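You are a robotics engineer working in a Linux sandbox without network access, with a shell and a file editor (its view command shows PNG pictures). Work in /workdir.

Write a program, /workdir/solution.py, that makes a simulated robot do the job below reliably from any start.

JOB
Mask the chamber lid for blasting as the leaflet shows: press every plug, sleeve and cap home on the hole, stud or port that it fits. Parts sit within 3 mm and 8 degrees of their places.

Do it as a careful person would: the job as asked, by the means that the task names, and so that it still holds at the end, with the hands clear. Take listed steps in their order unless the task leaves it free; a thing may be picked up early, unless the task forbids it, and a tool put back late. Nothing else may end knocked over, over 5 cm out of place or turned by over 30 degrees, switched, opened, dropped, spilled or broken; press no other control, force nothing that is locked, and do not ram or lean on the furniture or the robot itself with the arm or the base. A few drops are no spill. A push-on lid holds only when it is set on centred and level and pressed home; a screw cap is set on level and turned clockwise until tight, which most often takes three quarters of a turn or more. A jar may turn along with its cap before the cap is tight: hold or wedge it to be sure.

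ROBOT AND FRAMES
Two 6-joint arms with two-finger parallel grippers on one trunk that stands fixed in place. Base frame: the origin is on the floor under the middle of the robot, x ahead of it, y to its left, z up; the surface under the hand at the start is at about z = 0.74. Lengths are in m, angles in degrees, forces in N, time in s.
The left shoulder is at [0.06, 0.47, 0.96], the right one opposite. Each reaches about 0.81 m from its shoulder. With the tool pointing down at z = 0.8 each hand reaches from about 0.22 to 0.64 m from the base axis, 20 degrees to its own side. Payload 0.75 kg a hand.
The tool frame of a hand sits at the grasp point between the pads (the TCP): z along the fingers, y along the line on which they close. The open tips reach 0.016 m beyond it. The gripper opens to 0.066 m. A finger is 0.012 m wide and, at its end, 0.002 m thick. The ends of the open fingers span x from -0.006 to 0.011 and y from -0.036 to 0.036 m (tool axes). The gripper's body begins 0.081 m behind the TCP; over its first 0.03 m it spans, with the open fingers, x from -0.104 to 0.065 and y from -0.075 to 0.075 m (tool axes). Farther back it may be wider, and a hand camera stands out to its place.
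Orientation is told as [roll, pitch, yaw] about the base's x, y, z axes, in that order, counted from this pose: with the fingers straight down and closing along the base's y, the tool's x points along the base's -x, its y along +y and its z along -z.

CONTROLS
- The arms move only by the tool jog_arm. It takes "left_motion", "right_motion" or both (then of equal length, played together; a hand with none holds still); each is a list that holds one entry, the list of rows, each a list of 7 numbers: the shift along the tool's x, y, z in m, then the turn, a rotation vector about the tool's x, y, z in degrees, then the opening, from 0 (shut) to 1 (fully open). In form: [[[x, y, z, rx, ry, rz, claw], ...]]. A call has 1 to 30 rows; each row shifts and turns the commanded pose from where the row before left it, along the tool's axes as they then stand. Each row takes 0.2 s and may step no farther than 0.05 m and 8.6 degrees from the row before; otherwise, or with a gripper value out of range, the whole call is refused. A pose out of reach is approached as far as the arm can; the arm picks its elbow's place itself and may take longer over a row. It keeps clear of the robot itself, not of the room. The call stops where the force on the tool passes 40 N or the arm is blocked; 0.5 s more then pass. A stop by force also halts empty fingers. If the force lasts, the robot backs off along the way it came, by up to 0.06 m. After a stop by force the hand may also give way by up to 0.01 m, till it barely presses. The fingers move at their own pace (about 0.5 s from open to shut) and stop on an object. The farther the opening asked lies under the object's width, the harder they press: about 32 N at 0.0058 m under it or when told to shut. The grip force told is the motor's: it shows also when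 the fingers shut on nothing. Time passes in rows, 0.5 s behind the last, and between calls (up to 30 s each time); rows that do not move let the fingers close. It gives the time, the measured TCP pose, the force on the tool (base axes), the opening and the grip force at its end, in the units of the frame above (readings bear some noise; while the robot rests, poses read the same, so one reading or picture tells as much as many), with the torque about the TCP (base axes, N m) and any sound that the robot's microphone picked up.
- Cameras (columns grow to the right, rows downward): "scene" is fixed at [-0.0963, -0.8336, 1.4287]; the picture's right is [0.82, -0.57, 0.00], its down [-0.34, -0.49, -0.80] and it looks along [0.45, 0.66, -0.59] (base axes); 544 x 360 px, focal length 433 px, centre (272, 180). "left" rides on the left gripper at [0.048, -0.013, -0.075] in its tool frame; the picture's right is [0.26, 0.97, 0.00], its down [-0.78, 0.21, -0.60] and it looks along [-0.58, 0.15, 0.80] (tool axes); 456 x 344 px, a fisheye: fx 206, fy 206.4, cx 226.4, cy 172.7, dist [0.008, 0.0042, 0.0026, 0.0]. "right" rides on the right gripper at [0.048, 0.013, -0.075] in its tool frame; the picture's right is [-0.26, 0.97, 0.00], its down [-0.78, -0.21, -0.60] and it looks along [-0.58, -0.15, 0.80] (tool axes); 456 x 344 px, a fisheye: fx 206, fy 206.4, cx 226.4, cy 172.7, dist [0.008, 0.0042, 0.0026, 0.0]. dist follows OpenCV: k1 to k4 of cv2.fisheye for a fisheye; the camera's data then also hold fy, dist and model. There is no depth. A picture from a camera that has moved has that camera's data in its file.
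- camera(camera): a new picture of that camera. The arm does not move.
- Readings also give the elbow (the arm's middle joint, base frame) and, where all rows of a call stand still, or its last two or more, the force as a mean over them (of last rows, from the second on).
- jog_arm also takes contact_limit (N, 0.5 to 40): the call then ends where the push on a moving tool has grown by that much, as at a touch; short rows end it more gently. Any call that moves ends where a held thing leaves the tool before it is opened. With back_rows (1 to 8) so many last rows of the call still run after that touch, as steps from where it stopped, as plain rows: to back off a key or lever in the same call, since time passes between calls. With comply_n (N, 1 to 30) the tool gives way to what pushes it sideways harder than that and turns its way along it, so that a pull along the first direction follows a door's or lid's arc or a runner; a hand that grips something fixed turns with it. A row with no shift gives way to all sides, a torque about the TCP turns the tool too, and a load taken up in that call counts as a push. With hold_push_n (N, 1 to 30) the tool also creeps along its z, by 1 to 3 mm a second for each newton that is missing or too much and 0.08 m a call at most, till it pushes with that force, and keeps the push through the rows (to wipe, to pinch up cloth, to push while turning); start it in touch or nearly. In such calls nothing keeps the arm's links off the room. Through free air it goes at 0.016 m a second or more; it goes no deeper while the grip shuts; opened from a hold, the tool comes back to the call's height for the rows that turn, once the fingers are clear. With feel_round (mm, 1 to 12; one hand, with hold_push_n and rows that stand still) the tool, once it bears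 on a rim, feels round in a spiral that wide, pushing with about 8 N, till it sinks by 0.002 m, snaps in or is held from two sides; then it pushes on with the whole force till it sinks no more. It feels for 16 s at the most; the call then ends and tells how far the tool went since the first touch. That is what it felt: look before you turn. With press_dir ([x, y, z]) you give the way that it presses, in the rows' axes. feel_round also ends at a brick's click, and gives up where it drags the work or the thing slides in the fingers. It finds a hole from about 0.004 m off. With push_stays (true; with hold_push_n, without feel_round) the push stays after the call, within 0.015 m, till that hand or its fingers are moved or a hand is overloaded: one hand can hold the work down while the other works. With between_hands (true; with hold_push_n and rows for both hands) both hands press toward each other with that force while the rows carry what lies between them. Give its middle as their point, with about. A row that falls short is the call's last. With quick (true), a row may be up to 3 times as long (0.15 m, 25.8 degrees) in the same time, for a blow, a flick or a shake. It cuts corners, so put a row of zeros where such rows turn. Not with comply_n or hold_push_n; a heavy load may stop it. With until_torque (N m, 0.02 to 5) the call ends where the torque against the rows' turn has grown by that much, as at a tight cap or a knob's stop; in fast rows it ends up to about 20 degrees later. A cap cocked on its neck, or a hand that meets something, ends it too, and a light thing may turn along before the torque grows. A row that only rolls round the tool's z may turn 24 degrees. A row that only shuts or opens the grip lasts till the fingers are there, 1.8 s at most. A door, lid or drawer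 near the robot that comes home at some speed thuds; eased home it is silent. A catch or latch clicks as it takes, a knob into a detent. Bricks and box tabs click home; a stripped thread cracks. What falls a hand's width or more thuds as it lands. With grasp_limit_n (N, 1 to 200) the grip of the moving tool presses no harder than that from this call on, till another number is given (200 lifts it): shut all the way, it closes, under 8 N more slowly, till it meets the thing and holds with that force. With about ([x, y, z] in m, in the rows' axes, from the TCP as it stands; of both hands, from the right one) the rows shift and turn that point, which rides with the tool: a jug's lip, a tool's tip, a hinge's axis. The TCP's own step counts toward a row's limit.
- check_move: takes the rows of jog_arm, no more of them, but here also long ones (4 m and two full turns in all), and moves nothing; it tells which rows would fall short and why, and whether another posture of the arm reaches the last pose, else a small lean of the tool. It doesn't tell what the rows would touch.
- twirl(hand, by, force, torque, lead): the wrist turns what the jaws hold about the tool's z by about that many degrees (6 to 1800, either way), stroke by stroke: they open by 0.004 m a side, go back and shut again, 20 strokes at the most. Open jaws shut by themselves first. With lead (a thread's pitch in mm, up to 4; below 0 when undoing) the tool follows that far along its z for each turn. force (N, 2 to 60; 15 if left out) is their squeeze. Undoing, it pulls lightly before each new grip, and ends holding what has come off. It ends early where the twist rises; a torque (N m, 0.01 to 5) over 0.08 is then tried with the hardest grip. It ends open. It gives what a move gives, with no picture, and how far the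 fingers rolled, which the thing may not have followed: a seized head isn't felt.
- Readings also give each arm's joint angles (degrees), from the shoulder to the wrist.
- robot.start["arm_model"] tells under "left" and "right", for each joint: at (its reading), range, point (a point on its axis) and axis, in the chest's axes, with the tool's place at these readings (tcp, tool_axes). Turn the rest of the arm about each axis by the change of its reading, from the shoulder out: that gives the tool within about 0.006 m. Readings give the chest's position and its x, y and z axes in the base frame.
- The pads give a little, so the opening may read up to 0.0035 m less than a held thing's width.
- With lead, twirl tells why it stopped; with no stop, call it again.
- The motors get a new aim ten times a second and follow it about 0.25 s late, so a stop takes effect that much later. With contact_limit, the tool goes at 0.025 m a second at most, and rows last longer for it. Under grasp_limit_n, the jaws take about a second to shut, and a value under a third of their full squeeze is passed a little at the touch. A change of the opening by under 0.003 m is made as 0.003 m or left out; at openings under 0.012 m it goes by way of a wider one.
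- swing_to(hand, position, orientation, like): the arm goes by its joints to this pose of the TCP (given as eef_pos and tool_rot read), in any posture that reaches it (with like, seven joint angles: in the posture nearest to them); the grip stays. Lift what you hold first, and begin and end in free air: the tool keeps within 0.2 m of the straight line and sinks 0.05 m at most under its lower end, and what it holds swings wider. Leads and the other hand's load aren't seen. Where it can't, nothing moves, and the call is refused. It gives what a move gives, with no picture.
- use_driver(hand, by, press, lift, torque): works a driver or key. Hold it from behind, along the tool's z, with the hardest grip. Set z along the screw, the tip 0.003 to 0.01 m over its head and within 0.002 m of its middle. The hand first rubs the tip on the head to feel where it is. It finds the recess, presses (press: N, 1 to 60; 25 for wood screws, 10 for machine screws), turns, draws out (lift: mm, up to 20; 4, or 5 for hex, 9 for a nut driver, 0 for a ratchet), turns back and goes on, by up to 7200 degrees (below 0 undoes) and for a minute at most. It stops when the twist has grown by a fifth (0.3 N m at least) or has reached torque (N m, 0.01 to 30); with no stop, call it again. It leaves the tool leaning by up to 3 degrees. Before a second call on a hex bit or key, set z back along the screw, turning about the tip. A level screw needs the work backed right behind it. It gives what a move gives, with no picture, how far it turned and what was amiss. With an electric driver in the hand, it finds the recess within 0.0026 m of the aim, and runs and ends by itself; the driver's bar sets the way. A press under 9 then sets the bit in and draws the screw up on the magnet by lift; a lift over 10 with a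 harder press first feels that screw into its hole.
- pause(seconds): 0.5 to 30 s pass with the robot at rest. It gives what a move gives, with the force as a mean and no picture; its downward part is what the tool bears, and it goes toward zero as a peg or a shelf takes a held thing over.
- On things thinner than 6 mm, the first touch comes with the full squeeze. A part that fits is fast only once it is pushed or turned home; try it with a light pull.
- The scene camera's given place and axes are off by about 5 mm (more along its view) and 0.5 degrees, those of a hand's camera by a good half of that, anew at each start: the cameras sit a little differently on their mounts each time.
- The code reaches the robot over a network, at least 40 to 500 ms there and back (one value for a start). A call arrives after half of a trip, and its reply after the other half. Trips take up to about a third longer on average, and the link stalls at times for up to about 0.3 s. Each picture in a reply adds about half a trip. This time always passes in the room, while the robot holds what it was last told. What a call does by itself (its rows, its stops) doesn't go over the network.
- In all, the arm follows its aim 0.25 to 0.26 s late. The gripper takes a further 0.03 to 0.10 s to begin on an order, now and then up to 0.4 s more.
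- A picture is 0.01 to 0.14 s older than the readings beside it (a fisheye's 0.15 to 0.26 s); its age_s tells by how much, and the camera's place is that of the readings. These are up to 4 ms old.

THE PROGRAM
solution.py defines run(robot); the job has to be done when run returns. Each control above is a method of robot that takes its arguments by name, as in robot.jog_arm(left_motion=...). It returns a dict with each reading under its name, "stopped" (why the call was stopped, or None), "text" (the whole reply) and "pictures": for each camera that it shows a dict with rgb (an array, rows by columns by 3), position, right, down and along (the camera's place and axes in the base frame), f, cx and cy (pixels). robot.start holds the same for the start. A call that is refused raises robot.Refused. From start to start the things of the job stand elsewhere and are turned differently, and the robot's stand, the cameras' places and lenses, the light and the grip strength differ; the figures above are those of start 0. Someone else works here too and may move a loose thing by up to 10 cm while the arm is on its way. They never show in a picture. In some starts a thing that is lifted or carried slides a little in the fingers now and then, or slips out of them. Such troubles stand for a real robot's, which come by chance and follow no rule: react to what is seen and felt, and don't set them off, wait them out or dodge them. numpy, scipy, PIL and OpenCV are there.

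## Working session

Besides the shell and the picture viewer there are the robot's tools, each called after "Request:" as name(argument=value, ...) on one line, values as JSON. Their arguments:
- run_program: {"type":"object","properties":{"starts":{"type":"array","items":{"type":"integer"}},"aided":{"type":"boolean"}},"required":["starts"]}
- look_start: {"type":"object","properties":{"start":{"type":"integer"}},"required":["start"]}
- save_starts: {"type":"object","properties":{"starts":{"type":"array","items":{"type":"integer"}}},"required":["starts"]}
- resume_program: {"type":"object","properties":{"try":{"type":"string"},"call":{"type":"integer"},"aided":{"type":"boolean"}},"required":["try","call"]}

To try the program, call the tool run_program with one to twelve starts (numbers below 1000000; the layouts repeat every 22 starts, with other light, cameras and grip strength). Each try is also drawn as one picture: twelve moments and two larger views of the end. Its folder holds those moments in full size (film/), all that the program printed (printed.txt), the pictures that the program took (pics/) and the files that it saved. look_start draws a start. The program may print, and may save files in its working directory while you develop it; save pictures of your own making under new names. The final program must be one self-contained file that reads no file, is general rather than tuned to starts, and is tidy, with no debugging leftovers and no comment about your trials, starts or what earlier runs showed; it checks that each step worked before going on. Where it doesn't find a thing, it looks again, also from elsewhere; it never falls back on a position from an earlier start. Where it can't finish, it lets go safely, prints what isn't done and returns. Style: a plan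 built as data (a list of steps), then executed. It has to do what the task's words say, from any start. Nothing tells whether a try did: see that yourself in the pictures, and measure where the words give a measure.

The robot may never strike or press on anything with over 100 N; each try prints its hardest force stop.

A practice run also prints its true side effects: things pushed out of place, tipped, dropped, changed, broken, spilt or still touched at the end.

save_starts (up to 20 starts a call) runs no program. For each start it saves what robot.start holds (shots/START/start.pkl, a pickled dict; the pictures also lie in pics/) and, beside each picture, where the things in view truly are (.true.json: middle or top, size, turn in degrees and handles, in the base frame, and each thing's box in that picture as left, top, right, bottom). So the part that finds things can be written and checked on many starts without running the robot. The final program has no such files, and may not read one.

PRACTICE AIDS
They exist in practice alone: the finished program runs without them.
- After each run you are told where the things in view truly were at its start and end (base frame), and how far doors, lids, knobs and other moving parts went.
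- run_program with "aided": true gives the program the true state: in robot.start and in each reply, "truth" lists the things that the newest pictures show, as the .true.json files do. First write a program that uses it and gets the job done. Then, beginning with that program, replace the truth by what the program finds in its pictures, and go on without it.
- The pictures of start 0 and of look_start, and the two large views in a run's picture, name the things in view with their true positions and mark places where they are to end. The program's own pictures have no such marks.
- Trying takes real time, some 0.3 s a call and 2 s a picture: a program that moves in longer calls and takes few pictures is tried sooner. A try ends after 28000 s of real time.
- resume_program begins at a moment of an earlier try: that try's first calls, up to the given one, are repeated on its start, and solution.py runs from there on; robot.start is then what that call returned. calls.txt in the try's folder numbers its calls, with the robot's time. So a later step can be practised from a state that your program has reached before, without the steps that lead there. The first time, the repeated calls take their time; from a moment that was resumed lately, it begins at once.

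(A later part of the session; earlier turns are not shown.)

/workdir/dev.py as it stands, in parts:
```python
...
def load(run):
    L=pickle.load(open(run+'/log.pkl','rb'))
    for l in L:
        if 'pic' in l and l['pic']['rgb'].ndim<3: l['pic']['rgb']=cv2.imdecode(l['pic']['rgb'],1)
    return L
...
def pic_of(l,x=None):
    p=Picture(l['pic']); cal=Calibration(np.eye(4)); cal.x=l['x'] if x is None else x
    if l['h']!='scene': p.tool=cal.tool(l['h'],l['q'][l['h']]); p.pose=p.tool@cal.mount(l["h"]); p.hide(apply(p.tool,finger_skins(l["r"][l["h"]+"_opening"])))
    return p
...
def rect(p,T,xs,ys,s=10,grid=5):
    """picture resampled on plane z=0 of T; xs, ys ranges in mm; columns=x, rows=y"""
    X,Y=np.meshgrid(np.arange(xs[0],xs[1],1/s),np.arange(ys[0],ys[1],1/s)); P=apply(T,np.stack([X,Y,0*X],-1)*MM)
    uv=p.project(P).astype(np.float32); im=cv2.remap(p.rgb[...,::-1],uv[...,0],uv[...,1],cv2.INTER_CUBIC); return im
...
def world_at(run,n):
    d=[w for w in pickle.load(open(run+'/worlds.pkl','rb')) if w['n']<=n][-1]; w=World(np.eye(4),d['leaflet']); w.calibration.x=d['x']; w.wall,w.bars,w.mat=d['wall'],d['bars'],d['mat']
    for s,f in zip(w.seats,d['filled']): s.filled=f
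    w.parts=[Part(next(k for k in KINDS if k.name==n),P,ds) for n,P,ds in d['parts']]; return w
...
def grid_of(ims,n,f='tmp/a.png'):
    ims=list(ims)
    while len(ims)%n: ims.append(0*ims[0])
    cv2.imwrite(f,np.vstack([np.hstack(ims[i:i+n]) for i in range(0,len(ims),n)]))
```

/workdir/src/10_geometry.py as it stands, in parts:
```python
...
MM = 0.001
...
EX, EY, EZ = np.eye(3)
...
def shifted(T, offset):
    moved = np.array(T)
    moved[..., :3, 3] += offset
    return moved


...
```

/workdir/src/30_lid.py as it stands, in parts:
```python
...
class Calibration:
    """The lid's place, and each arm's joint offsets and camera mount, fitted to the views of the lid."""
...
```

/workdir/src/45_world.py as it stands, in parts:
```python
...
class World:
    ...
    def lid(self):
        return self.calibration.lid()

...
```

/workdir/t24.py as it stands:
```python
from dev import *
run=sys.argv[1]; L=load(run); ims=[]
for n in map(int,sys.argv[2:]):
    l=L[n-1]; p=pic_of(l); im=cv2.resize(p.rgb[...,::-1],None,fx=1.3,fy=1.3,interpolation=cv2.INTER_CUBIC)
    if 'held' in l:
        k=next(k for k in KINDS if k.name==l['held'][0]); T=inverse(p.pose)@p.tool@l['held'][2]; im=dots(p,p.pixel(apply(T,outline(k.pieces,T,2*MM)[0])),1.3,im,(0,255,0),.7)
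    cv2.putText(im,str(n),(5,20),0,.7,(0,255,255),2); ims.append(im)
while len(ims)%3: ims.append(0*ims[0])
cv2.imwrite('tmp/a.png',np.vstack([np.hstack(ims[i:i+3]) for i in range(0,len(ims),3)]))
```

```bash
cd /workdir && python t24.py runs/029_start225 663 665 667 2>&1 | tail -3; cat t21.py; python t21.py runs/029_start225 663 672 | cut -c1-200; cat src/50_planner.py
```

```text
from dev import *
L=load(sys.argv[1]); a,b=int(sys.argv[2]),int(sys.argv[3])
cal=Calibration(np.eye(4)); held=None
for n,l in enumerate(L[:b]):
    if l['kind']=='cam':
        cal.x=l['x']
        if 'held' in l: held=l['held'][1]
        if n>=a: print(n+1,'cam',l['tag'])
        continue
    if n<a: continue
    h=l['h']; r=l['r']; q=np.array(r[h+'_joint angles'])[[0,1,3,4,5,6]]*DEG*JOINT_SENSE[h]
    T=inverse(cal.lid())@cal.tool(h,q); P=T@held if held is not None else T
    print(n+1,l['tag'][:8],l['kind'][:3],len(l['k'][h+'_motion'][0]) if l['kind']=='jog_arm' else '',round(r['clock'],1),np.round(P[:3,3]/MM,1),'F',np.round(r[h+'_ft_force']),'M',r[h+'_moment'],'o',round(r[h+'_opening']/MM,1),r[h+'_grasp_force'],[x for x in r['text'].split('\n') if 'heard' in x],r['stopped'] or '')
664 fetch jog 9 1440.3 [-28.6 -14.7  89.7] F [ 5.  3. -2.] M [-0.02, -0.02, 0.0] o 65.7 0.1 [] 
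665 cam fetch
666 take jog 11 1444.2 [-29.2   4.8  47.6] F [-4. -4.  1.] M [-0.01, 0.02, -0.09] o 62.7 0.1 [] 
667 cam take
668 take jog 9 1447.5 [-28.8   3.7  25.6] F [0. 0. 1.] M [-0.02, 0.04, -0.07] o 62.7 0.1 [] 
669 cam take
670 take jog 9 1450.2 [-28.6   4.8  18.7] F [-6. -5. 16.] M [0.59, 0.0, 0.21] o 61.7 0.2 [] 
671 recover jog 9 1452.6 [-28.4   4.1  52.7] F [ 1.  0. -2.] M [0.03, 0.03, -0.06] o 62.7 0.1 [] 
672 fetch jog 13 1455.9 [-32.8  -0.1  90.9] F [ 5.  4. -1.] M [-0.05, 0.07, 0.02] o 65.7 0.0 [] 


# ---------------------------------------------------------------- choosing grips and regrasps

JAW_SLACK = 10 * MM
HOVER = 35 * MM
SNUG = 3 * MM
PRESS_ROOM = 25 * MM
HOP_COST = 2.0
STROKE = 45 * MM
# Where a raking fingertip starts: how far behind the part's middle and below its top, as shares; and the drawback.
RAKE_STARTS = ((1.6, 0.3, 0), (1.0, 0.15, 1), (0.5, 0.05, 2.5), (0, 0, 4))


@dataclass(eq=False)
class Grips:
    """Ways to hold a part: the tool's frames in the part's, and the drawbacks.

    `openings` are those that the jaws come and go with, on the bench and at a seat.
    """
    frames: np.ndarray
    openings: np.ndarray
    costs: np.ndarray


def openings_for(kind, grip, width):
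    """On the bench the jaws must clear all of the part, at a seat only the width that they hold."""
    whole = 2 * abs(apply(inverse(grip), kind.points)[:, 1]).max() + 6 * MM
    return np.round([max(whole, width + JAW_SLACK), width + JAW_SLACK], 4)


@functools.cache
def grips_for(kind):
    """Grips across a part that keep the pads off any wider flange, and end to end on long round parts."""
    found = []
    width = next(2 * piece[:, 1].max() for piece in kind.pieces if piece[:, 2].max() > kind.hold)
    flanges = [solid for solid in piece_solids(kind, np.eye(4)) if 2 * solid[1][1] > width]

    def pads(depth):
        return TOOL_DOWN @ frame(None, [-PAD_MIDDLE, 0, depth - FINGER_TIP])

    for pitch, (depth, cost) in itertools.product(np.arange(-150, 151, 5) * DEG, ((5 * MM, 0), (2.5 * MM, 0.25))):
        if kind is SLOT_PLUG and abs(pitch) < 62 * DEG:
            depth /= 3.5  # Fingertips that reach farther past the flange would land on the slot's collar.
        G = shifted(spun(EY, pitch) @ pads(depth), kind.hold * EZ)
        if not flanges or Space(flanges).distance(apply(G, finger_skins(width)[:4])).min() > 0.4 * MM:
            cost += 0.25 * (pitch > 0) + 0.6 * (abs(pitch) > 62 * DEG and depth < 4 * MM)
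            found.append((G, openings_for(kind, G, width), cost))
    if kind.round and kind.half[2] > kind.half[0]:
        for sense, (depth, cost) in itertools.product((1, -1), ((4 * MM, 2.5), (2 * MM, 3.5))):
            G = shifted(spun(EX, sense * 90 * DEG) @ pads(depth), kind.middle)
            found.append((G, openings_for(kind, G, 2 * kind.half[2]), cost))
    return Grips(*(np.array(column) for column in zip(*found)))


@functools.cache
def thumbs_for(kind):
    """Ways to set an edge of the shut fingertips on the middle of a part's top."""
    found = []
    for spin, pitch in itertools.product((0,) if kind.round else range(0, 180, 30), range(-50, 51, 10)):
        edge = frame(None, [FINGER[0, 2 if pitch < 0 else 1], 0, FINGER_TIP])
        G = shifted(spun(EZ, spin * DEG) @ spun(EY, pitch * DEG) @ TOOL_DOWN @ inverse(edge), kind.top)
        found += [(G, (0.0, 0.0), (pitch / 60) ** 2)] * (pitch != 0)
    return Grips(*(np.array(column) for column in zip(*found)))


def strain(q):
    """How awkward these joint angles are: near the end of the reach, near a straight wrist or near a limit."""
    return ((np.maximum(80 * DEG - q[..., 2], 0) / (50 * DEG)) ** 2
            + (np.maximum(32 * DEG - q[..., 4], 0) / (16 * DEG)) ** 2
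            + (np.maximum(abs(q[..., 3::2]) - 135 * DEG, 0) ** 2).sum(-1) / (25 * DEG) ** 2)


class Station:
    """A place where a part rests or is to rest, with all the frames of the part that will do as well."""

    def __init__(self, kind, pose, seat=None, cost=0.0, skews=(0,)):
        self.kind, self.pose, self.seat, self.cost = kind, pose, seat, cost
        self.up = pose[:3, 2] if seat else EZ
        turns = spun(EZ, np.arange(0, 360, 10 if kind.round else 180) * DEG)
        pivot = frame(None, apply(pose, kind.hold * EZ))
        self.frames = np.vstack([pivot @ spun(EZ, skew * DEG) @ inverse(pivot) @ pose @ turns for skew in skews])
        self.drawbacks = np.repeat([(skew / 16) ** 2 for skew in skews], len(turns))
        self.tables = None

    def openings(self, grips):
        return grips.openings[:, 1 if self.seat else 0]

    def holds(self, arm, space, grips, lenient=False):
        """For each grip, the cost of the best way to have it here (or inf), and the part's frame then."""
        tools = self.frames @ grips.frames[:, None]
        lean = np.arccos(np.clip(-tools[..., 2, 2], -1, 1))
        slope = np.arcsin(np.minimum(abs(tools[..., :3, 1] @ self.up), 1))
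        g, f = np.nonzero((lean < (74 if lenient else 66) * DEG) & (slope < 23 * DEG))
        q = arm.joints(tools[g, f])
        above = arm.joints(hover_over(tools[g, f], self.up))
        reached = abs(above - q).max(1) < 45 * DEG
        g, f, q = g[reached], f[reached], q[reached]
        gap, openings = np.zeros(len(g)), self.openings(grips)[g]
        for opening in np.unique(openings):
            same = openings == opening
            gap[same] = space.arm_gap(arm.side, q[same] + arm.offsets, opening, SNUG)
        costs = np.full(lean.shape, np.inf)
        costs[g, f] = ((lean[g, f] / (55 * DEG)) ** 2 + (slope[g, f] / (14 * DEG)) ** 2 + strain(q)
                       + self.drawbacks[f] + np.where(gap > -3 * MM * lenient, (1 - gap / SNUG) ** 2, np.inf))
        if self.seat:
            costs[g, f] += self.clumsiness(arm, tools[g, f], q, lean[g, f])
        return costs.min(1), self.frames[costs.argmin(1)]

    def clumsiness(self, arm, tools, q, lean):
        """What makes fine work at a seat hard: a stretched arm, no reach left for pressing, a flat view of a slot."""
        cramped = np.isnan(arm.joints(shifted(tools, -PRESS_ROOM * self.up))[:, 0])
        return ((np.maximum(60 * DEG - q[:, 2], 0) / (10 * DEG)) ** 2 + 1.5 * cramped
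                + (np.maximum(lean - 35 * DEG, 0) / (11 * DEG)) ** 2 * (not self.kind.round))


def hover_over(tools, up):
    """Tool frames above these, and drawn back a little along the fingers."""
    return shifted(tools, HOVER * up - 0.01 * (tools[..., :3, 2] - (tools[..., :3, 2] @ up)[..., None] * up))


@dataclass
class Hop:
    """One arm takes the part, in one grip of a certain width, from `pose` to a station."""
    side: str
    grip: np.ndarray
    width: float
    opening: float
    pose: np.ndarray
    target: Station


def find_route(arms, space, start, goal, stops, whims):
    """The cheapest chain of hops from one station to another by way of any of the stops, and its cost.

    `whims` are further costs for each arm and grip.
    """
    grips, stations = grips_for(start.kind), [start, goal, *stops]
    for station in stations:
        station.tables = station.tables or [station.holds(arms[side], space, grips) for side in SIDES]
    costs = np.array([[cost for cost, _ in station.tables] for station in stations])
    both = (costs[:, None] + costs[None] + grips.costs + whims).reshape(len(stations), len(stations), -1)
    hop_costs = both.min(2) + HOP_COST + [station.cost for station in stations]
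    totals, before = dijkstra(hop_costs, indices=0, return_predecessors=True)
    route, at = [], 1
    while before[at] >= 0:
        side, g = np.unravel_index(both[before[at], at].argmin(), costs.shape[1:])
        source = stations[before[at]]
        route.insert(0, Hop(SIDES[side], grips.frames[g], grips.openings[g, 1] - JAW_SLACK, source.openings(grips)[g],
                            source.tables[side][1][g], stations[at]))
        at = before[at]
    return route, totals[1]


def tool_turns(slope, step):
    """Turns of the tool on a grid, with the line of the jaws sloping by up to so many degrees; slopes; pitches."""
    grid = np.meshgrid(np.arange(0, 360, 5 * step), np.arange(-slope, slope + 1, 6), np.arange(-57, 58, 3 * step))
    yaw, slope, pitch = (angles.ravel() * DEG for angles in grid)
    return spun(EZ, yaw) @ spun(EX, slope) @ spun(EY, pitch) @ TOOL_DOWN, slope, pitch


def rough_grip(arms, space, part):
    """The best way, however askew, shallow or off centre, to get hold of a part that lies awkwardly.

    Gives its cost, the arm's side, the tool's frame and the opening to come with.
    """
    kind, options = part.kind, [(np.inf, None, None, None)]
    turns, slope, pitch = tool_turns(24, 1)
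    along = abs(turns[:, :3, 1] @ part.pose[:3, :3])
    pinches = [(along[:, 2], kind.half[2], kind.middle, 1.0)]
    if kind.round:
        pinches += [(np.hypot(along[:, 0], along[:, 1]), kind.half[0], kind.hold * EZ, 0.0)]
    else:
        pinches += [(along[:, k], kind.half[k], kind.hold * EZ, 1.0 - k) for k in range(2)]
    for (cosine, half, centre, cost), rise, aside in itertools.product(pinches, (0, 2.5, 5), (0, -11, 11, -22, 22)):
        opening = 2 * (half + abs(aside) * MM) + JAW_SLACK
        costs = (cost + (rise / 3) ** 2 + (aside / 16) ** 2 + (half * np.tan(slope) / (3.5 * MM)) ** 2
                 + (half / (4 * MM)) ** 2 * (1 / np.maximum(cosine, 0.01) ** 2 - 1) + (pitch / (60 * DEG)) ** 2)
        use = np.flatnonzero((costs < 7) & (opening < FULL_OPENING + 3 * MM))
        tools = shifted(turns[use] @ frame(None, [-PAD_MIDDLE, 0, 2.5 * MM - FINGER_TIP]), apply(part.pose, centre)
                        + rise * MM * EZ + aside * MM * unit(turns[use, :3, 1] * [1, 1, 0]))
        for side, arm in arms.items():
            q = arm.joints(tools)
            good = np.flatnonzero(abs(arm.joints(hover_over(tools, EZ)) - q).max(1) < 45 * DEG)
            good = good[costs[use][good] < min(option[0] for option in options)]
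            gap = space.arm_gap(side, q[good] + arm.offsets, min(opening, FULL_OPENING), SNUG)
            totals = np.where(gap > -2.5 * MM, costs[use][good] + 0.4 * strain(q[good]) + 1.5 * (1 - gap / SNUG) ** 2, np.inf)
            if len(good):
                options.append((totals.min(), side, tools[good[totals.argmin()]], min(opening, FULL_OPENING)))
    return min(options, key=lambda option: option[0])


def headroom(arms, space, place):
    """The most room that a hand can have with its fingertips at a place."""
    tools = shifted(tool_turns(12, 2)[0] @ frame(None, [-PAD_MIDDLE, 0, -FINGER_TIP]), place)
    gaps = [-0.03]
    for side, arm in arms.items():
        q = arm.joints(tools)
        gaps += list(space.arm_gap(side, q[np.isfinite(q[:, 0])] + arm.offsets, 0.03, 6 * MM))
    return max(gaps)


def thread_through(arm, space, toe, turn, places):
    """Tool frames that take a point of the tool through these places, swaying to keep clear, and the room at each."""
    sways = np.array([frame(rot(np.array(sway) * DEG)) for sway in itertools.product((0, -2, 2, -4, 4), repeat=3)])
    for place in places:
        tools = shifted(sways @ turn @ frame(None, -toe), place)
        q = arm.joints(tools)
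        good = np.flatnonzero(abs(arm.joints(hover_over(tools, EZ)) - q).max(1) < 45 * DEG)
        gaps = space.arm_gap(arm.side, q[good] + arm.offsets, FULL_OPENING, SNUG)
        if not len(good) or gaps.max() < -3 * MM:
            return
        best = np.argmax(gaps - 0.3 * MM * strain(q[good]) - 3 * MM * abs(sways[good] - np.eye(4)).sum((1, 2)))
        turn = frame(tools[good[best], :3, :3])
        yield tools[good[best]], gaps[best]


def best_rake(arms, space, part, whim):
    """The best stroke of one fingertip that rakes a part to where a hand has more room.

    The tip starts behind the part or, failing that, on it. Gives the cost, the arm's side and the tool's frames.
    """
    options, points = [(np.inf, None, None)], apply(part.pose, part.kind.points) - part.middle
    tall, turns = np.ptp(points[:, 2]), tool_turns(54, 1)[0]
    foot = part.middle[2] + points[:, 2].min()
    top = np.r_[part.middle[:2], (foot if foot > BENCH_Z + 5 * MM else BENCH_Z) + 0.92 * tall]
    ways = [way for way in circle(1, 16) if space.distance(top + points + 0.6 * STROKE * way).min() > 0]
    lacks = [(6 * MM - headroom(arms, space, part.middle + STROKE * way + 2 * MM * EZ)) / (2.5 * MM) for way in ways]
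    goals = sorted(zip(lacks, ways), key=lambda goal: goal[0])[:4]
    for (side, arm), sense in itertools.product(arms.items(), (1, -1)):
        toe = np.array([PAD_MIDDLE, sense * (FULL_OPENING / 2 + MM), FINGER_TIP])
        tools = shifted(turns @ frame(None, -toe), top)[sense * turns[:, 2, 1] < -0.2]
        q = arm.joints(tools)
        good = np.flatnonzero(np.isfinite(q[:, 0]))
        roomiest = good[np.argsort(-space.arm_gap(side, q[good] + arm.offsets, FULL_OPENING, ROOMY))[:20:7]]
        for (lack, way), (back, down, cost), k in itertools.product(goals, RAKE_STARTS, roomiest):
            if lack + cost < min(option[0] for option in options):
                start = top - back * (-points @ way).max() * way - down * tall * EZ
                places = start + np.outer(np.linspace(0, STROKE, 8), way)
                stroke = list(thread_through(arm, space, toe, frame(tools[k, :3, :3]), places))
                if len(stroke) > 3:
                    frames, gaps = zip(*stroke)
                    cost += lack + len(places) - len(stroke) + 0.5 * (1 - min(gaps) / SNUG) ** 2 + whim()
                    options.append((cost, side, np.array(frames)))
    return min(options, key=lambda option: option[0])
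```

View /workdir/tmp/a.png

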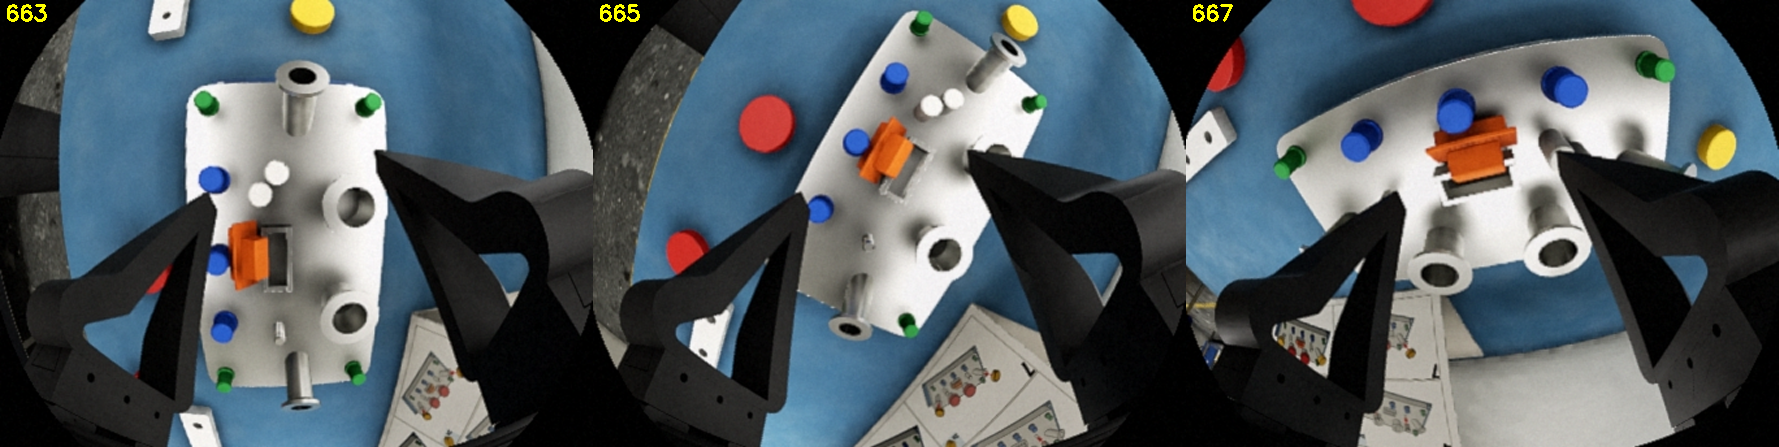

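```bash
cd /workdir && cat src/38_space.py; sed -n 1,80p src/30_lid.py
```

```text
# ---------------------------------------------------------------- room for the hand

PAD_MIDDLE, FINGER_TIP = 3.7 * MM, 15.7 * MM
FINGER = np.array([[15.7, -1.3, 8.7, 0, 2], [0, -6.3, 12, 1.2, 9], [-20, -14, 18.5, 2.7, 18],
                   [-48, -27, 28, 5, 27], [-72, -23, 23, 6, 31]]) * MM
HAND_BLOCKS = np.array([[[-74, -26, 14, -75, -40], [-100, -40, 25, -75, -40]],
                        [[-74, -26, 14, 40, 75], [-100, -40, 25, 40, 75]],
                        [[-74, -27, 27, -40, 40], [-100, -40, 27, -40, 40]],
                        [[-70, 38, 56, -24, 24], [-85, 27, 64, -24, 24]],
                        [[-102, -106, -96, -24, 24], [-120, -112, -55, -24, 24]],
                        [[-120, -112, -40, -24, 24], [-136, -85, -40, -24, 24]],
                        [[-100, -40, 22, -26, 26], [-160, -40, 22, -26, 26]],
                        [[-160, -28, 28, -28, 28], [-230, -28, 28, -28, 28]]]) * MM
FOREARM_BLOCKS = np.array([[[z, -28, 28, -28, 28], [z - 70, -28, 28, -28, 28]] for z in (0, -70, -140)]) * MM


def skin(block):
    """Points on the surface of a block that is given by its two ends, each as (z, x from, x to, y from, y to)."""
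    steps = np.linspace(0, 1, 5)
    grid = np.array([p for p in itertools.product(steps, repeat=3) if 0 in p or 1 in p])
    z, x0, x1, y0, y1 = (block[0] + grid[:, 2:] * (block[1] - block[0])).T
    return np.stack([x0 + grid[:, 0] * (x1 - x0), y0 + grid[:, 1] * (y1 - y0), z], 1)


def finger_skins(opening):
    return np.array([(skin(FINGER[k:k + 2]) + opening / 2 * EY) * [1, sense, 1]
                     for k in range(len(FINGER) - 1) for sense in (1, -1)])


BODY_SKINS, FOREARM_SKINS = (np.array([skin(block) for block in blocks]) for blocks in (HAND_BLOCKS, FOREARM_BLOCKS))
HAND_MARGINS = np.r_[np.repeat([0.5, 1.5, 2.5, 3], 2), [4] * len(HAND_BLOCKS)] * MM


def box_distance(points, half, corner):
    """Signed distance to boxes whose upright edges are rounded by `corner`."""
    over = abs(points) - half
    x, y, z = over[..., 0] + corner, over[..., 1] + corner, over[..., 2]
    flat = np.hypot(np.maximum(x, 0), np.maximum(y, 0)) + np.minimum(np.maximum(x, y), 0) - corner
    return np.hypot(np.maximum(flat, 0), np.maximum(z, 0)) + np.minimum(np.maximum(flat, z), 0)


def post(T, half_x, half_y, low, high, corner=0.0):
    """A solid along the z axis of T: its frame, half size and corner radius."""
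    return T @ frame(None, (low + high) / 2 * EZ), np.array([half_x, half_y, (high - low) / 2]), corner


def pillar(T, radius, low, high):
    return post(T, radius, radius, low, high, radius)


def piece_solids(kind, T):
    return [post(T, *piece.max(0)[:2], piece[:, 2].min(), piece[:, 2].max(), piece[:, 0].max() * kind.round)
            for piece in kind.pieces]


def lid_solids(lid, seats):
    solids = [post(lid, *LID_HALF, -LID_HEIGHT, 0, LID_CORNER), post(lid, 0.062, 0.138, -LID_HEIGHT, -0.026)]
    for seat in seats:
        mouth = lid @ seat.mouth
        if seat.kind is SLEEVE:
            solids.append(pillar(mouth, 0.004, -seat.sink, 0))
        elif seat.kind is SLOT_PLUG:
            solids.append(post(mouth, 0.01, 0.022, -0.012, 0))
        elif seat.sink:
            solids.append(pillar(mouth, seat.rings[-1][0], -0.045, 0))
        if seat.filled:
            solids += piece_solids(seat.kind, lid @ seat.home)
    return solids


class Space:
    """Solids that the arm keeps clear of."""

    def __init__(self, solids):
        poses, self.half, self.corner = (np.array(column) for column in zip(*solids))
        self.back = inverse(poses)

    def distance(self, points):
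        """From each point to the nearest solid."""
        local = np.einsum("sij,...j->...si", self.back[:, :3, :3], points) + self.back[:, :3, 3]
        return box_distance(local, self.half, self.corner).min(-1)

    def blocks(self, eyes, points, margin=0.0):
        """Whether the solids, taken as boxes grown by the margin, cut the lines from the eyes to the points."""
        start, end = (np.einsum("sij,...j->...si", self.back[:, :3, :3], p) + self.back[:, :3, 3] for p in (eyes, points))
        first, second = ((sense * (self.half + margin) - start) / (end - start + 1e-12) for sense in (1, -1))
        enter, leave = np.minimum(first, second).max(-1), np.maximum(first, second).min(-1)
        return ((enter < leave) & (enter < 1) & (leave > 0)).any(-1)

    def gap(self, frames, skins, margins, enough):
        """For each frame, the least room beyond their margins that the skins have, up to `enough`."""
        least = np.full(len(frames), enough)
        if not len(frames):
            return least
        middles = skins.mean(1)
        reach = np.linalg.norm(skins - middles[:, None], axis=2).max(1) + margins + enough
        centres = middles @ frames[:, :3, :3].swapaxes(1, 2) + frames[:, None, :3, 3]
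        low, high = centres.min((0, 1)), centres.max((0, 1))
        near = box_distance(self.back[:, :3] @ np.r_[(low + high) / 2, 1], self.half, self.corner)
        for s in np.flatnonzero(near < np.linalg.norm(high - low) / 2 + reach.max()):
            f, k = np.nonzero(box_distance(apply(self.back[s], centres), self.half[s], self.corner[s]) < reach)
            local = self.back[s] @ frames[f]
            points = skins[k] @ local[:, :3, :3].swapaxes(1, 2) + local[:, None, :3, 3]
            np.minimum.at(least, f, box_distance(points, self.half[s], self.corner[s]).min(1) - margins[k])
        return least

    def arm_gap(self, side, q, opening, enough, load=None):
        """The room round the forearm, the hand and its load (a skin) at each of these true joint angles."""
        frames = chain(side, q)
        skins, margins = np.vstack([finger_skins(opening), BODY_SKINS]), HAND_MARGINS
        if load is not None:
            skins, margins = np.vstack([skins, load[None]]), np.r_[margins, 0]
        return np.minimum(self.gap(frames[-1], skins, margins, enough),
                          self.gap(frames[4], FOREARM_SKINS, np.full(len(FOREARM_SKINS), 6 * MM), enough))


LEAFLET_HALF, LEAFLET_LEAN = 0.21, 26 * DEG
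BAR_HEIGHT = 0.014
BARS_HALF = (np.array([0.015, 0.091]), np.array([0.017, 0.0755]))
BENCH = post(np.eye(4), 2, 2, 0, BENCH_Z)


def leaflet_marks():
    """Marks along the foot and the lower sides of the leaning card, whose frame lies in the middle of its foot."""
    along = np.linspace(-LEAFLET_HALF + 0.01, LEAFLET_HALF - 0.01, 40)
    rows = [(x, y, height, weight / 160) for y in along
            for x, height, weight in ((-0.006, 0, -1), (-0.014, 0, -1), (0.006, 0.012, 1), (0.015, 0.03, 1))]
    rows += [(height * np.tan(LEAFLET_LEAN), sense * (LEAFLET_HALF + out), height, -np.sign(out) / 32)
             for height in (0.012, 0.03, 0.06, 0.1) for sense in (1, -1) for out in (-0.014, -0.006, 0.006, 0.014)]
    return np.array(rows)


def leaflet_solid(foot):
    """The card and the room behind it."""
    return post(foot @ spun(EY, LEAFLET_LEAN) @ frame(None, 0.09 * EX), 0.095, LEAFLET_HALF + 0.008, 0, 0.305)


# ---------------------------------------------------------------- the lid
# The lid's frame: origin in the middle of its top, x away from the robot, y along its length, z up.

LID_HEIGHT = 0.036
LID_HALF, LID_CORNER = np.array([0.07, 0.12]), 0.015
PORT_SLANT = 28 * DEG
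EDGE_NOISE, EDGE_BLOOM = 0.5, 0.35


@dataclass(eq=False)
class Seat:
    """A hole, stud or port. `mouth` (z outward) is given in the lid's frame; a part is home `sink` below it.

    `rings` are the circles that show on it: their radius, and 1 where the bright side is inside.
    """
    name: str
    kind: Kind
    mouth: np.ndarray
    rings: tuple = ()
    sink: float = 0.0
    filled: bool = False

    def __post_init__(self):
        self.home = self.mouth @ frame(None, -self.sink * EZ)

    def takes(self, kind):
        """Whether a part of this kind can stand here."""
        return kind is self.kind or (kind, self.kind) == (SMALL_PLUG, LARGE_PLUG)


def lid_seats():
    hands = (("left", 1), ("right", -1))
    seats = [Seat(f"{row} {hand} corner hole", SMALL_PLUG, frame(None, [x, s * 0.104, 0]), ((3.55 * MM, -1),))
             for row, x in (("rear", 0.054), ("front", -0.054)) for hand, s in hands]
    seats += [Seat(f"{hand} front hole", LARGE_PLUG, frame(None, [-0.048, s * 0.052, 0]), ((5.9 * MM, -1),))
              for hand, s in (("middle", 0), *hands)]
    seats += [Seat(f"{hand} stud", SLEEVE, frame(None, [-0.008, s * 0.056, 0.022]), sink=0.022) for hand, s in hands]
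    seats += [Seat("slot", SLOT_PLUG, frame(None, [-0.008, 0, 0.012]))]
    seats += [Seat(f"{hand} upright port", WIDE_CAP, frame(None, [0.038, s * 0.036, 0.0305]),
                   ((12 * MM, -1), (20 * MM, 1)), WIDE_CAP.entry) for hand, s in hands]
    seats += [Seat(f"{hand} slanted port", NARROW_CAP, frame(rot(-s * PORT_SLANT * EX), [0.006, s * 0.111, 0.0356]),
                   ((8 * MM, -1), (15 * MM, 1)), NARROW_CAP.entry) for hand, s in hands]
    return seats


def lid_edges(seats):
    """Points on the lid's visible edges, with the way from bright to dark and the face's normal."""
    points, outward = [], []
    inner = LID_HALF - LID_CORNER
    for s in (1, -1):
        points += [[s * LID_HALF[0], y, 0] for y in np.linspace(-inner[1], inner[1], 36)]
        points += [[x, s * LID_HALF[1], 0] for x in np.linspace(-inner[0], inner[0], 20)]
        outward += [s * EX] * 36 + [s * EY] * 20
    for way in circle(1, 24):
        if abs(way[:2]).min() > 0.1:
            points.append(np.r_[np.sign(way[:2]) * inner, 0] + LID_CORNER * way)
            outward.append(way)
    faces = [EZ] * len(points)
    for seat in seats:
        for radius, sense in () if seat.filled else seat.rings:
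            ways = circle(1, 10 if radius < 0.007 else 16) @ seat.mouth[:3, :3].T
            points += list(seat.mouth[:3, 3] + radius * ways)
            outward += list(sense * ways)
            faces += [seat.mouth[:3, 2]] * len(ways)
    return np.array(points), np.array(outward), np.array(faces)


def fit_lid(picture, edges, guess, spread, reaches):
    """Fits the lid's edges in a picture, starting from `guess`, the lid's frame in the camera's.

    `spread` is the guess's covariance. Gives the frame, the information that the picture holds on it,
    and the share of the visible edge points that agree.
    """
    points, outward, faces = edges
    white = picture.smooth.min(2)
    prior = np.zeros((7, 7))
    prior[:6, :6], prior[6, 6] = np.linalg.inv(spread), 1 / 0.15 ** 2
    T, bloom = guess, EDGE_BLOOM
```

```bash
cd /workdir && sed -n 1,110p src/20_picture.py; for s in 221 223 225 227 232 236; do echo "-- $s"; grep -nE "DROP.*white|== (left stud|right stud|slot)|search|review|no loose" runs/029_start$s/say.txt | awk '/== left stud/{f=1} f{print} /== slot/{if(f)exit}' | sed 's/^[0-9]*: *//' | tr '\n' ';' | cut -c1-600; echo; done
```

```text
# ---------------------------------------------------------------- pictures

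CAMERA_MOUNT = {
    "left": frame(Rotation.from_matrix([[0.2556, -0.7757, -0.5771], [0.9668, 0.2049, 0.1528],
                                        [0.0, -0.597, 0.8023]]).as_matrix(), [0.048, -0.0125, -0.075]),
    "right": frame(Rotation.from_matrix([[-0.2556, -0.7757, -0.5771], [0.9668, -0.2049, -0.1528],
                                         [0.0, -0.597, 0.8023]]).as_matrix(), [0.048, 0.0125, -0.075]),
}
FISHEYE_RIM = 222
GAMMA = 2.2
BENCH_Z = 0.74


class Picture:
    """A picture with its lens. `pose` is the camera's frame as best known, `doubt` how far it may be turned."""

    def __init__(self, data, doubt=0.5 * DEG):
        self.doubt, self.taken = doubt, None
        self.rgb = np.ascontiguousarray(data["rgb"])
        axes = np.array([data["right"], data["down"], data["along"]]).T
        self.pose = frame(Rotation.from_matrix(axes).as_matrix(), data["position"])
        self.focal = np.array([data["f"], data.get("fy", data["f"])])
        self.centre = np.array([data["cx"], data["cy"]]) - 0.5
        self.dist = data["dist"] if data.get("model") == "fisheye" else None
        self.smooth = cv2.GaussianBlur(self.rgb.astype(np.float32), (0, 0), 0.6)
        self.scores = {}
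        self.hidden = np.zeros(self.rgb.shape[:2], np.uint8)
        if self.dist is not None:
            rows, columns = np.indices(self.hidden.shape)
            self.hidden[np.hypot(columns - self.centre[0], rows - self.centre[1]) > FISHEYE_RIM] = 1

    def _stretch(self, angle):
        k, square = self.dist, angle * angle
        return 1 + square * (k[0] + square * (k[1] + square * (k[2] + square * k[3])))

    def pixel(self, points):
        """Pixels of points in the camera's frame."""
        if self.dist is None:
            return points[..., :2] / np.maximum(points[..., 2:], 1e-6) * self.focal + self.centre
        radius = np.hypot(points[..., 0], points[..., 1]) + 1e-12
        angle = np.arctan2(radius, points[..., 2])
        return points[..., :2] * (angle * self._stretch(angle) / radius)[..., None] * self.focal + self.centre

    def project(self, points):
        """Pixels of points in the base frame."""
        return self.pixel(apply(inverse(self.pose), points))

    def ray(self, pixels):
        """Directions, in the base frame, in which these pixels look."""
        flat = (np.asarray(pixels, float) - self.centre) / self.focal
        radius = np.linalg.norm(flat, axis=-1, keepdims=True) + 1e-12
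        angle = np.arctan(radius)
        if self.dist is not None:
            for _ in range(8):
                angle = radius / self._stretch(angle)
        return np.concatenate([flat * np.sin(angle) / radius, np.cos(angle)], -1) @ self.pose[:3, :3].T

    def on_level(self, pixels, z):
        """Where these pixels' rays meet the height z."""
        rays = self.ray(pixels)
        return self.pose[:3, 3] + rays * (z - self.pose[2, 3]) / np.minimum(rays[..., 2:], -1e-3)

    def shows(self, pixels):
        """Whether these pixels lie in the picture and clear of the hand."""
        height, width = self.hidden.shape
        u, v = np.moveaxis(np.round(np.clip(pixels, -1, 9999)).astype(int), -1, 0)
        inside = (u >= 3) & (u < width - 3) & (v >= 3) & (v < height - 3)
        return inside & (self.hidden[np.clip(v, 0, height - 1), np.clip(u, 0, width - 1)] == 0)

    def hide(self, bodies):
        """Marks what lies behind these convex bodies as hidden."""
        for points in bodies:
            hull = cv2.convexHull(np.round(self.project(points)).astype(np.int32))
            cv2.fillConvexPoly(self.hidden, hull, 1)
            cv2.polylines(self.hidden, [hull], True, 1, 2)

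    def screen(self, space, middle, radius):
        """Marks as hidden what the solids of a space hide of a ball."""
        distance, eye = self.range_to(middle), self.pose[:3, 3]
        pixels = np.argwhere(self.hidden == 0)[:, ::-1]
        pixels = pixels[abs(pixels - self.project(middle)).max(1) < 1.5 * self.focal[0] * radius / distance]
        u, v = pixels[space.blocks(eye, eye + (distance - radius / 2) * self.ray(pixels))].T
        self.hidden[v, u] = 1

    def range_to(self, points):
        return np.linalg.norm(points - self.pose[:3, 3], axis=-1)

    def sample(self, image, pixels):
        pixels = pixels.astype(np.float32)
        return cv2.remap(image, pixels[..., 0], pixels[..., 1], cv2.INTER_LINEAR)

    def score(self, colour):
        if colour not in self.scores:
            self.scores[colour] = colour_score(self.smooth, colour).astype(np.float32)
        return self.scores[colour]

    def sharp(self):
        return self.rgb.astype(np.float32)

    def paleness(self):
        """Near 1 on white and grey, near -1 on the blue mat; and where that can be told."""
        rgb = self.smooth
        top, bottom = rgb.max(2), rgb.min(2)
        blue = np.clip(((rgb[..., 2] - rgb[..., 0]) / (rgb[..., 2] + 10) - 0.12) / 0.15, 0, 1)
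        lit = (1 - np.clip((85 - top) / 25, 0, 1) * (1 - blue)) * (top > 35)
        grey = np.clip((bottom / (top + 1) - 0.55) / 0.15, 0, 1)
-- 221
== left stud 578 t 1426.6;DROP 596 white;review 598;== right stud 666 t 1648.3;search 666;review 666;review 668;!! TROUBLE 714 search no loose sleeve is to be seen;search 714;review 714;review 716;!! TROUBLE 757 search no loose sleeve is to be seen;== slot 757 t 1961.0;

-- 223
== left stud 1290 t 3039.8;DROP 1317 white;review 1319;review 1362;review 1414;review 1453;review 1499;review 1526;== right stud 1604 t 3769.5;search 1604;review 1604;review 1606;!! TROUBLE 1650 search no loose sleeve is to be seen;search 1650;review 1650;review 1653;!! TROUBLE 1694 search no loose sleeve is to be seen;== slot 1694 t 4036.8;

-- 225
== left stud 473 t 1003.7;DROP 492 white;review 494;== right stud 555 t 1153.3;search 555;review 555;review 557;!! TROUBLE 593 search no loose sleeve is to be seen;search 593;review 593;review 595;!! TROUBLE 633 search no loose sleeve is to be seen;== slot 633 t 1372.3;

-- 227
== left stud 490 t 1223.7;DROP 522 white;review 524;== right stud 572 t 1431.8;review 599;DROP 619 white;review 621;search 621;review 621;review 623;!! TROUBLE 670 search no loose sleeve is to be seen;search 670;review 670;review 672;!! TROUBLE 720 search no loose sleeve is to be seen;== slot 720 t 1903.5;

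-- 232
== left stud 463 t 999.6;review 473;DROP 488 white;review 490;review 508;== right stud 574 t 1257.5;DROP 600 white;review 602;search 602;review 602;review 604;!! TROUBLE 643 search no loose sleeve is to be seen;search 643;review 643;review 646;!! TROUBLE 696 search no loose sleeve is to be seen;== slot 696 t 1579.8;

-- 236
== left stud 468 t 1075.3;DROP 513 white;review 515;== right stud 558 t 1277.9;search 558;review 558;review 560;!! TROUBLE 603 search no loose sleeve is to be seen;search 603;review 603;review 605;!! TROUBLE 643 search no loose sleeve is to be seen;== slot 643 t 1539.3;
```

```bash
cd /workdir && cat > t47.py <<'E'
# collect the lid views of the failed sleeve searches
from dev import *
D={221:(666,668,714,716),223:(1604,1606,1650,1653),225:(555,557,593,595),227:(621,623,670,672),232:(602,604,643,646),236:(558,560,603,605)}
out={}; ims=[]
for s,ns in D.items():
    run=f'runs/029_start{s}'; L=pickle.load(open(run+'/log.pkl','rb')); ls=[]
    for n in ns:
        n+=1
        while L[n-1]['kind']!='cam': n+=1
        l=L[n-1]; l['pic']['rgb']=cv2.imdecode(l['pic']['rgb'],1); ls.append(l)
    out[s]=(ns[0],ls); w=world_at(run,ns[0])
    for l in ls:
        p=pic_of(l); cal=Calibration(np.eye(4)); cal.x=l['x']
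        ims.append(cv2.rotate(rect(p,shifted(cal.lid(),7*MM*EZ),(-80,80),(-135,135),1.6),cv2.ROTATE_90_COUNTERCLOCKWISE))
pickle.dump(out,open('tmp/sleeves.pkl','wb')); grid_of(ims,4)
E
python t47.py
```

```text
(no output)
```

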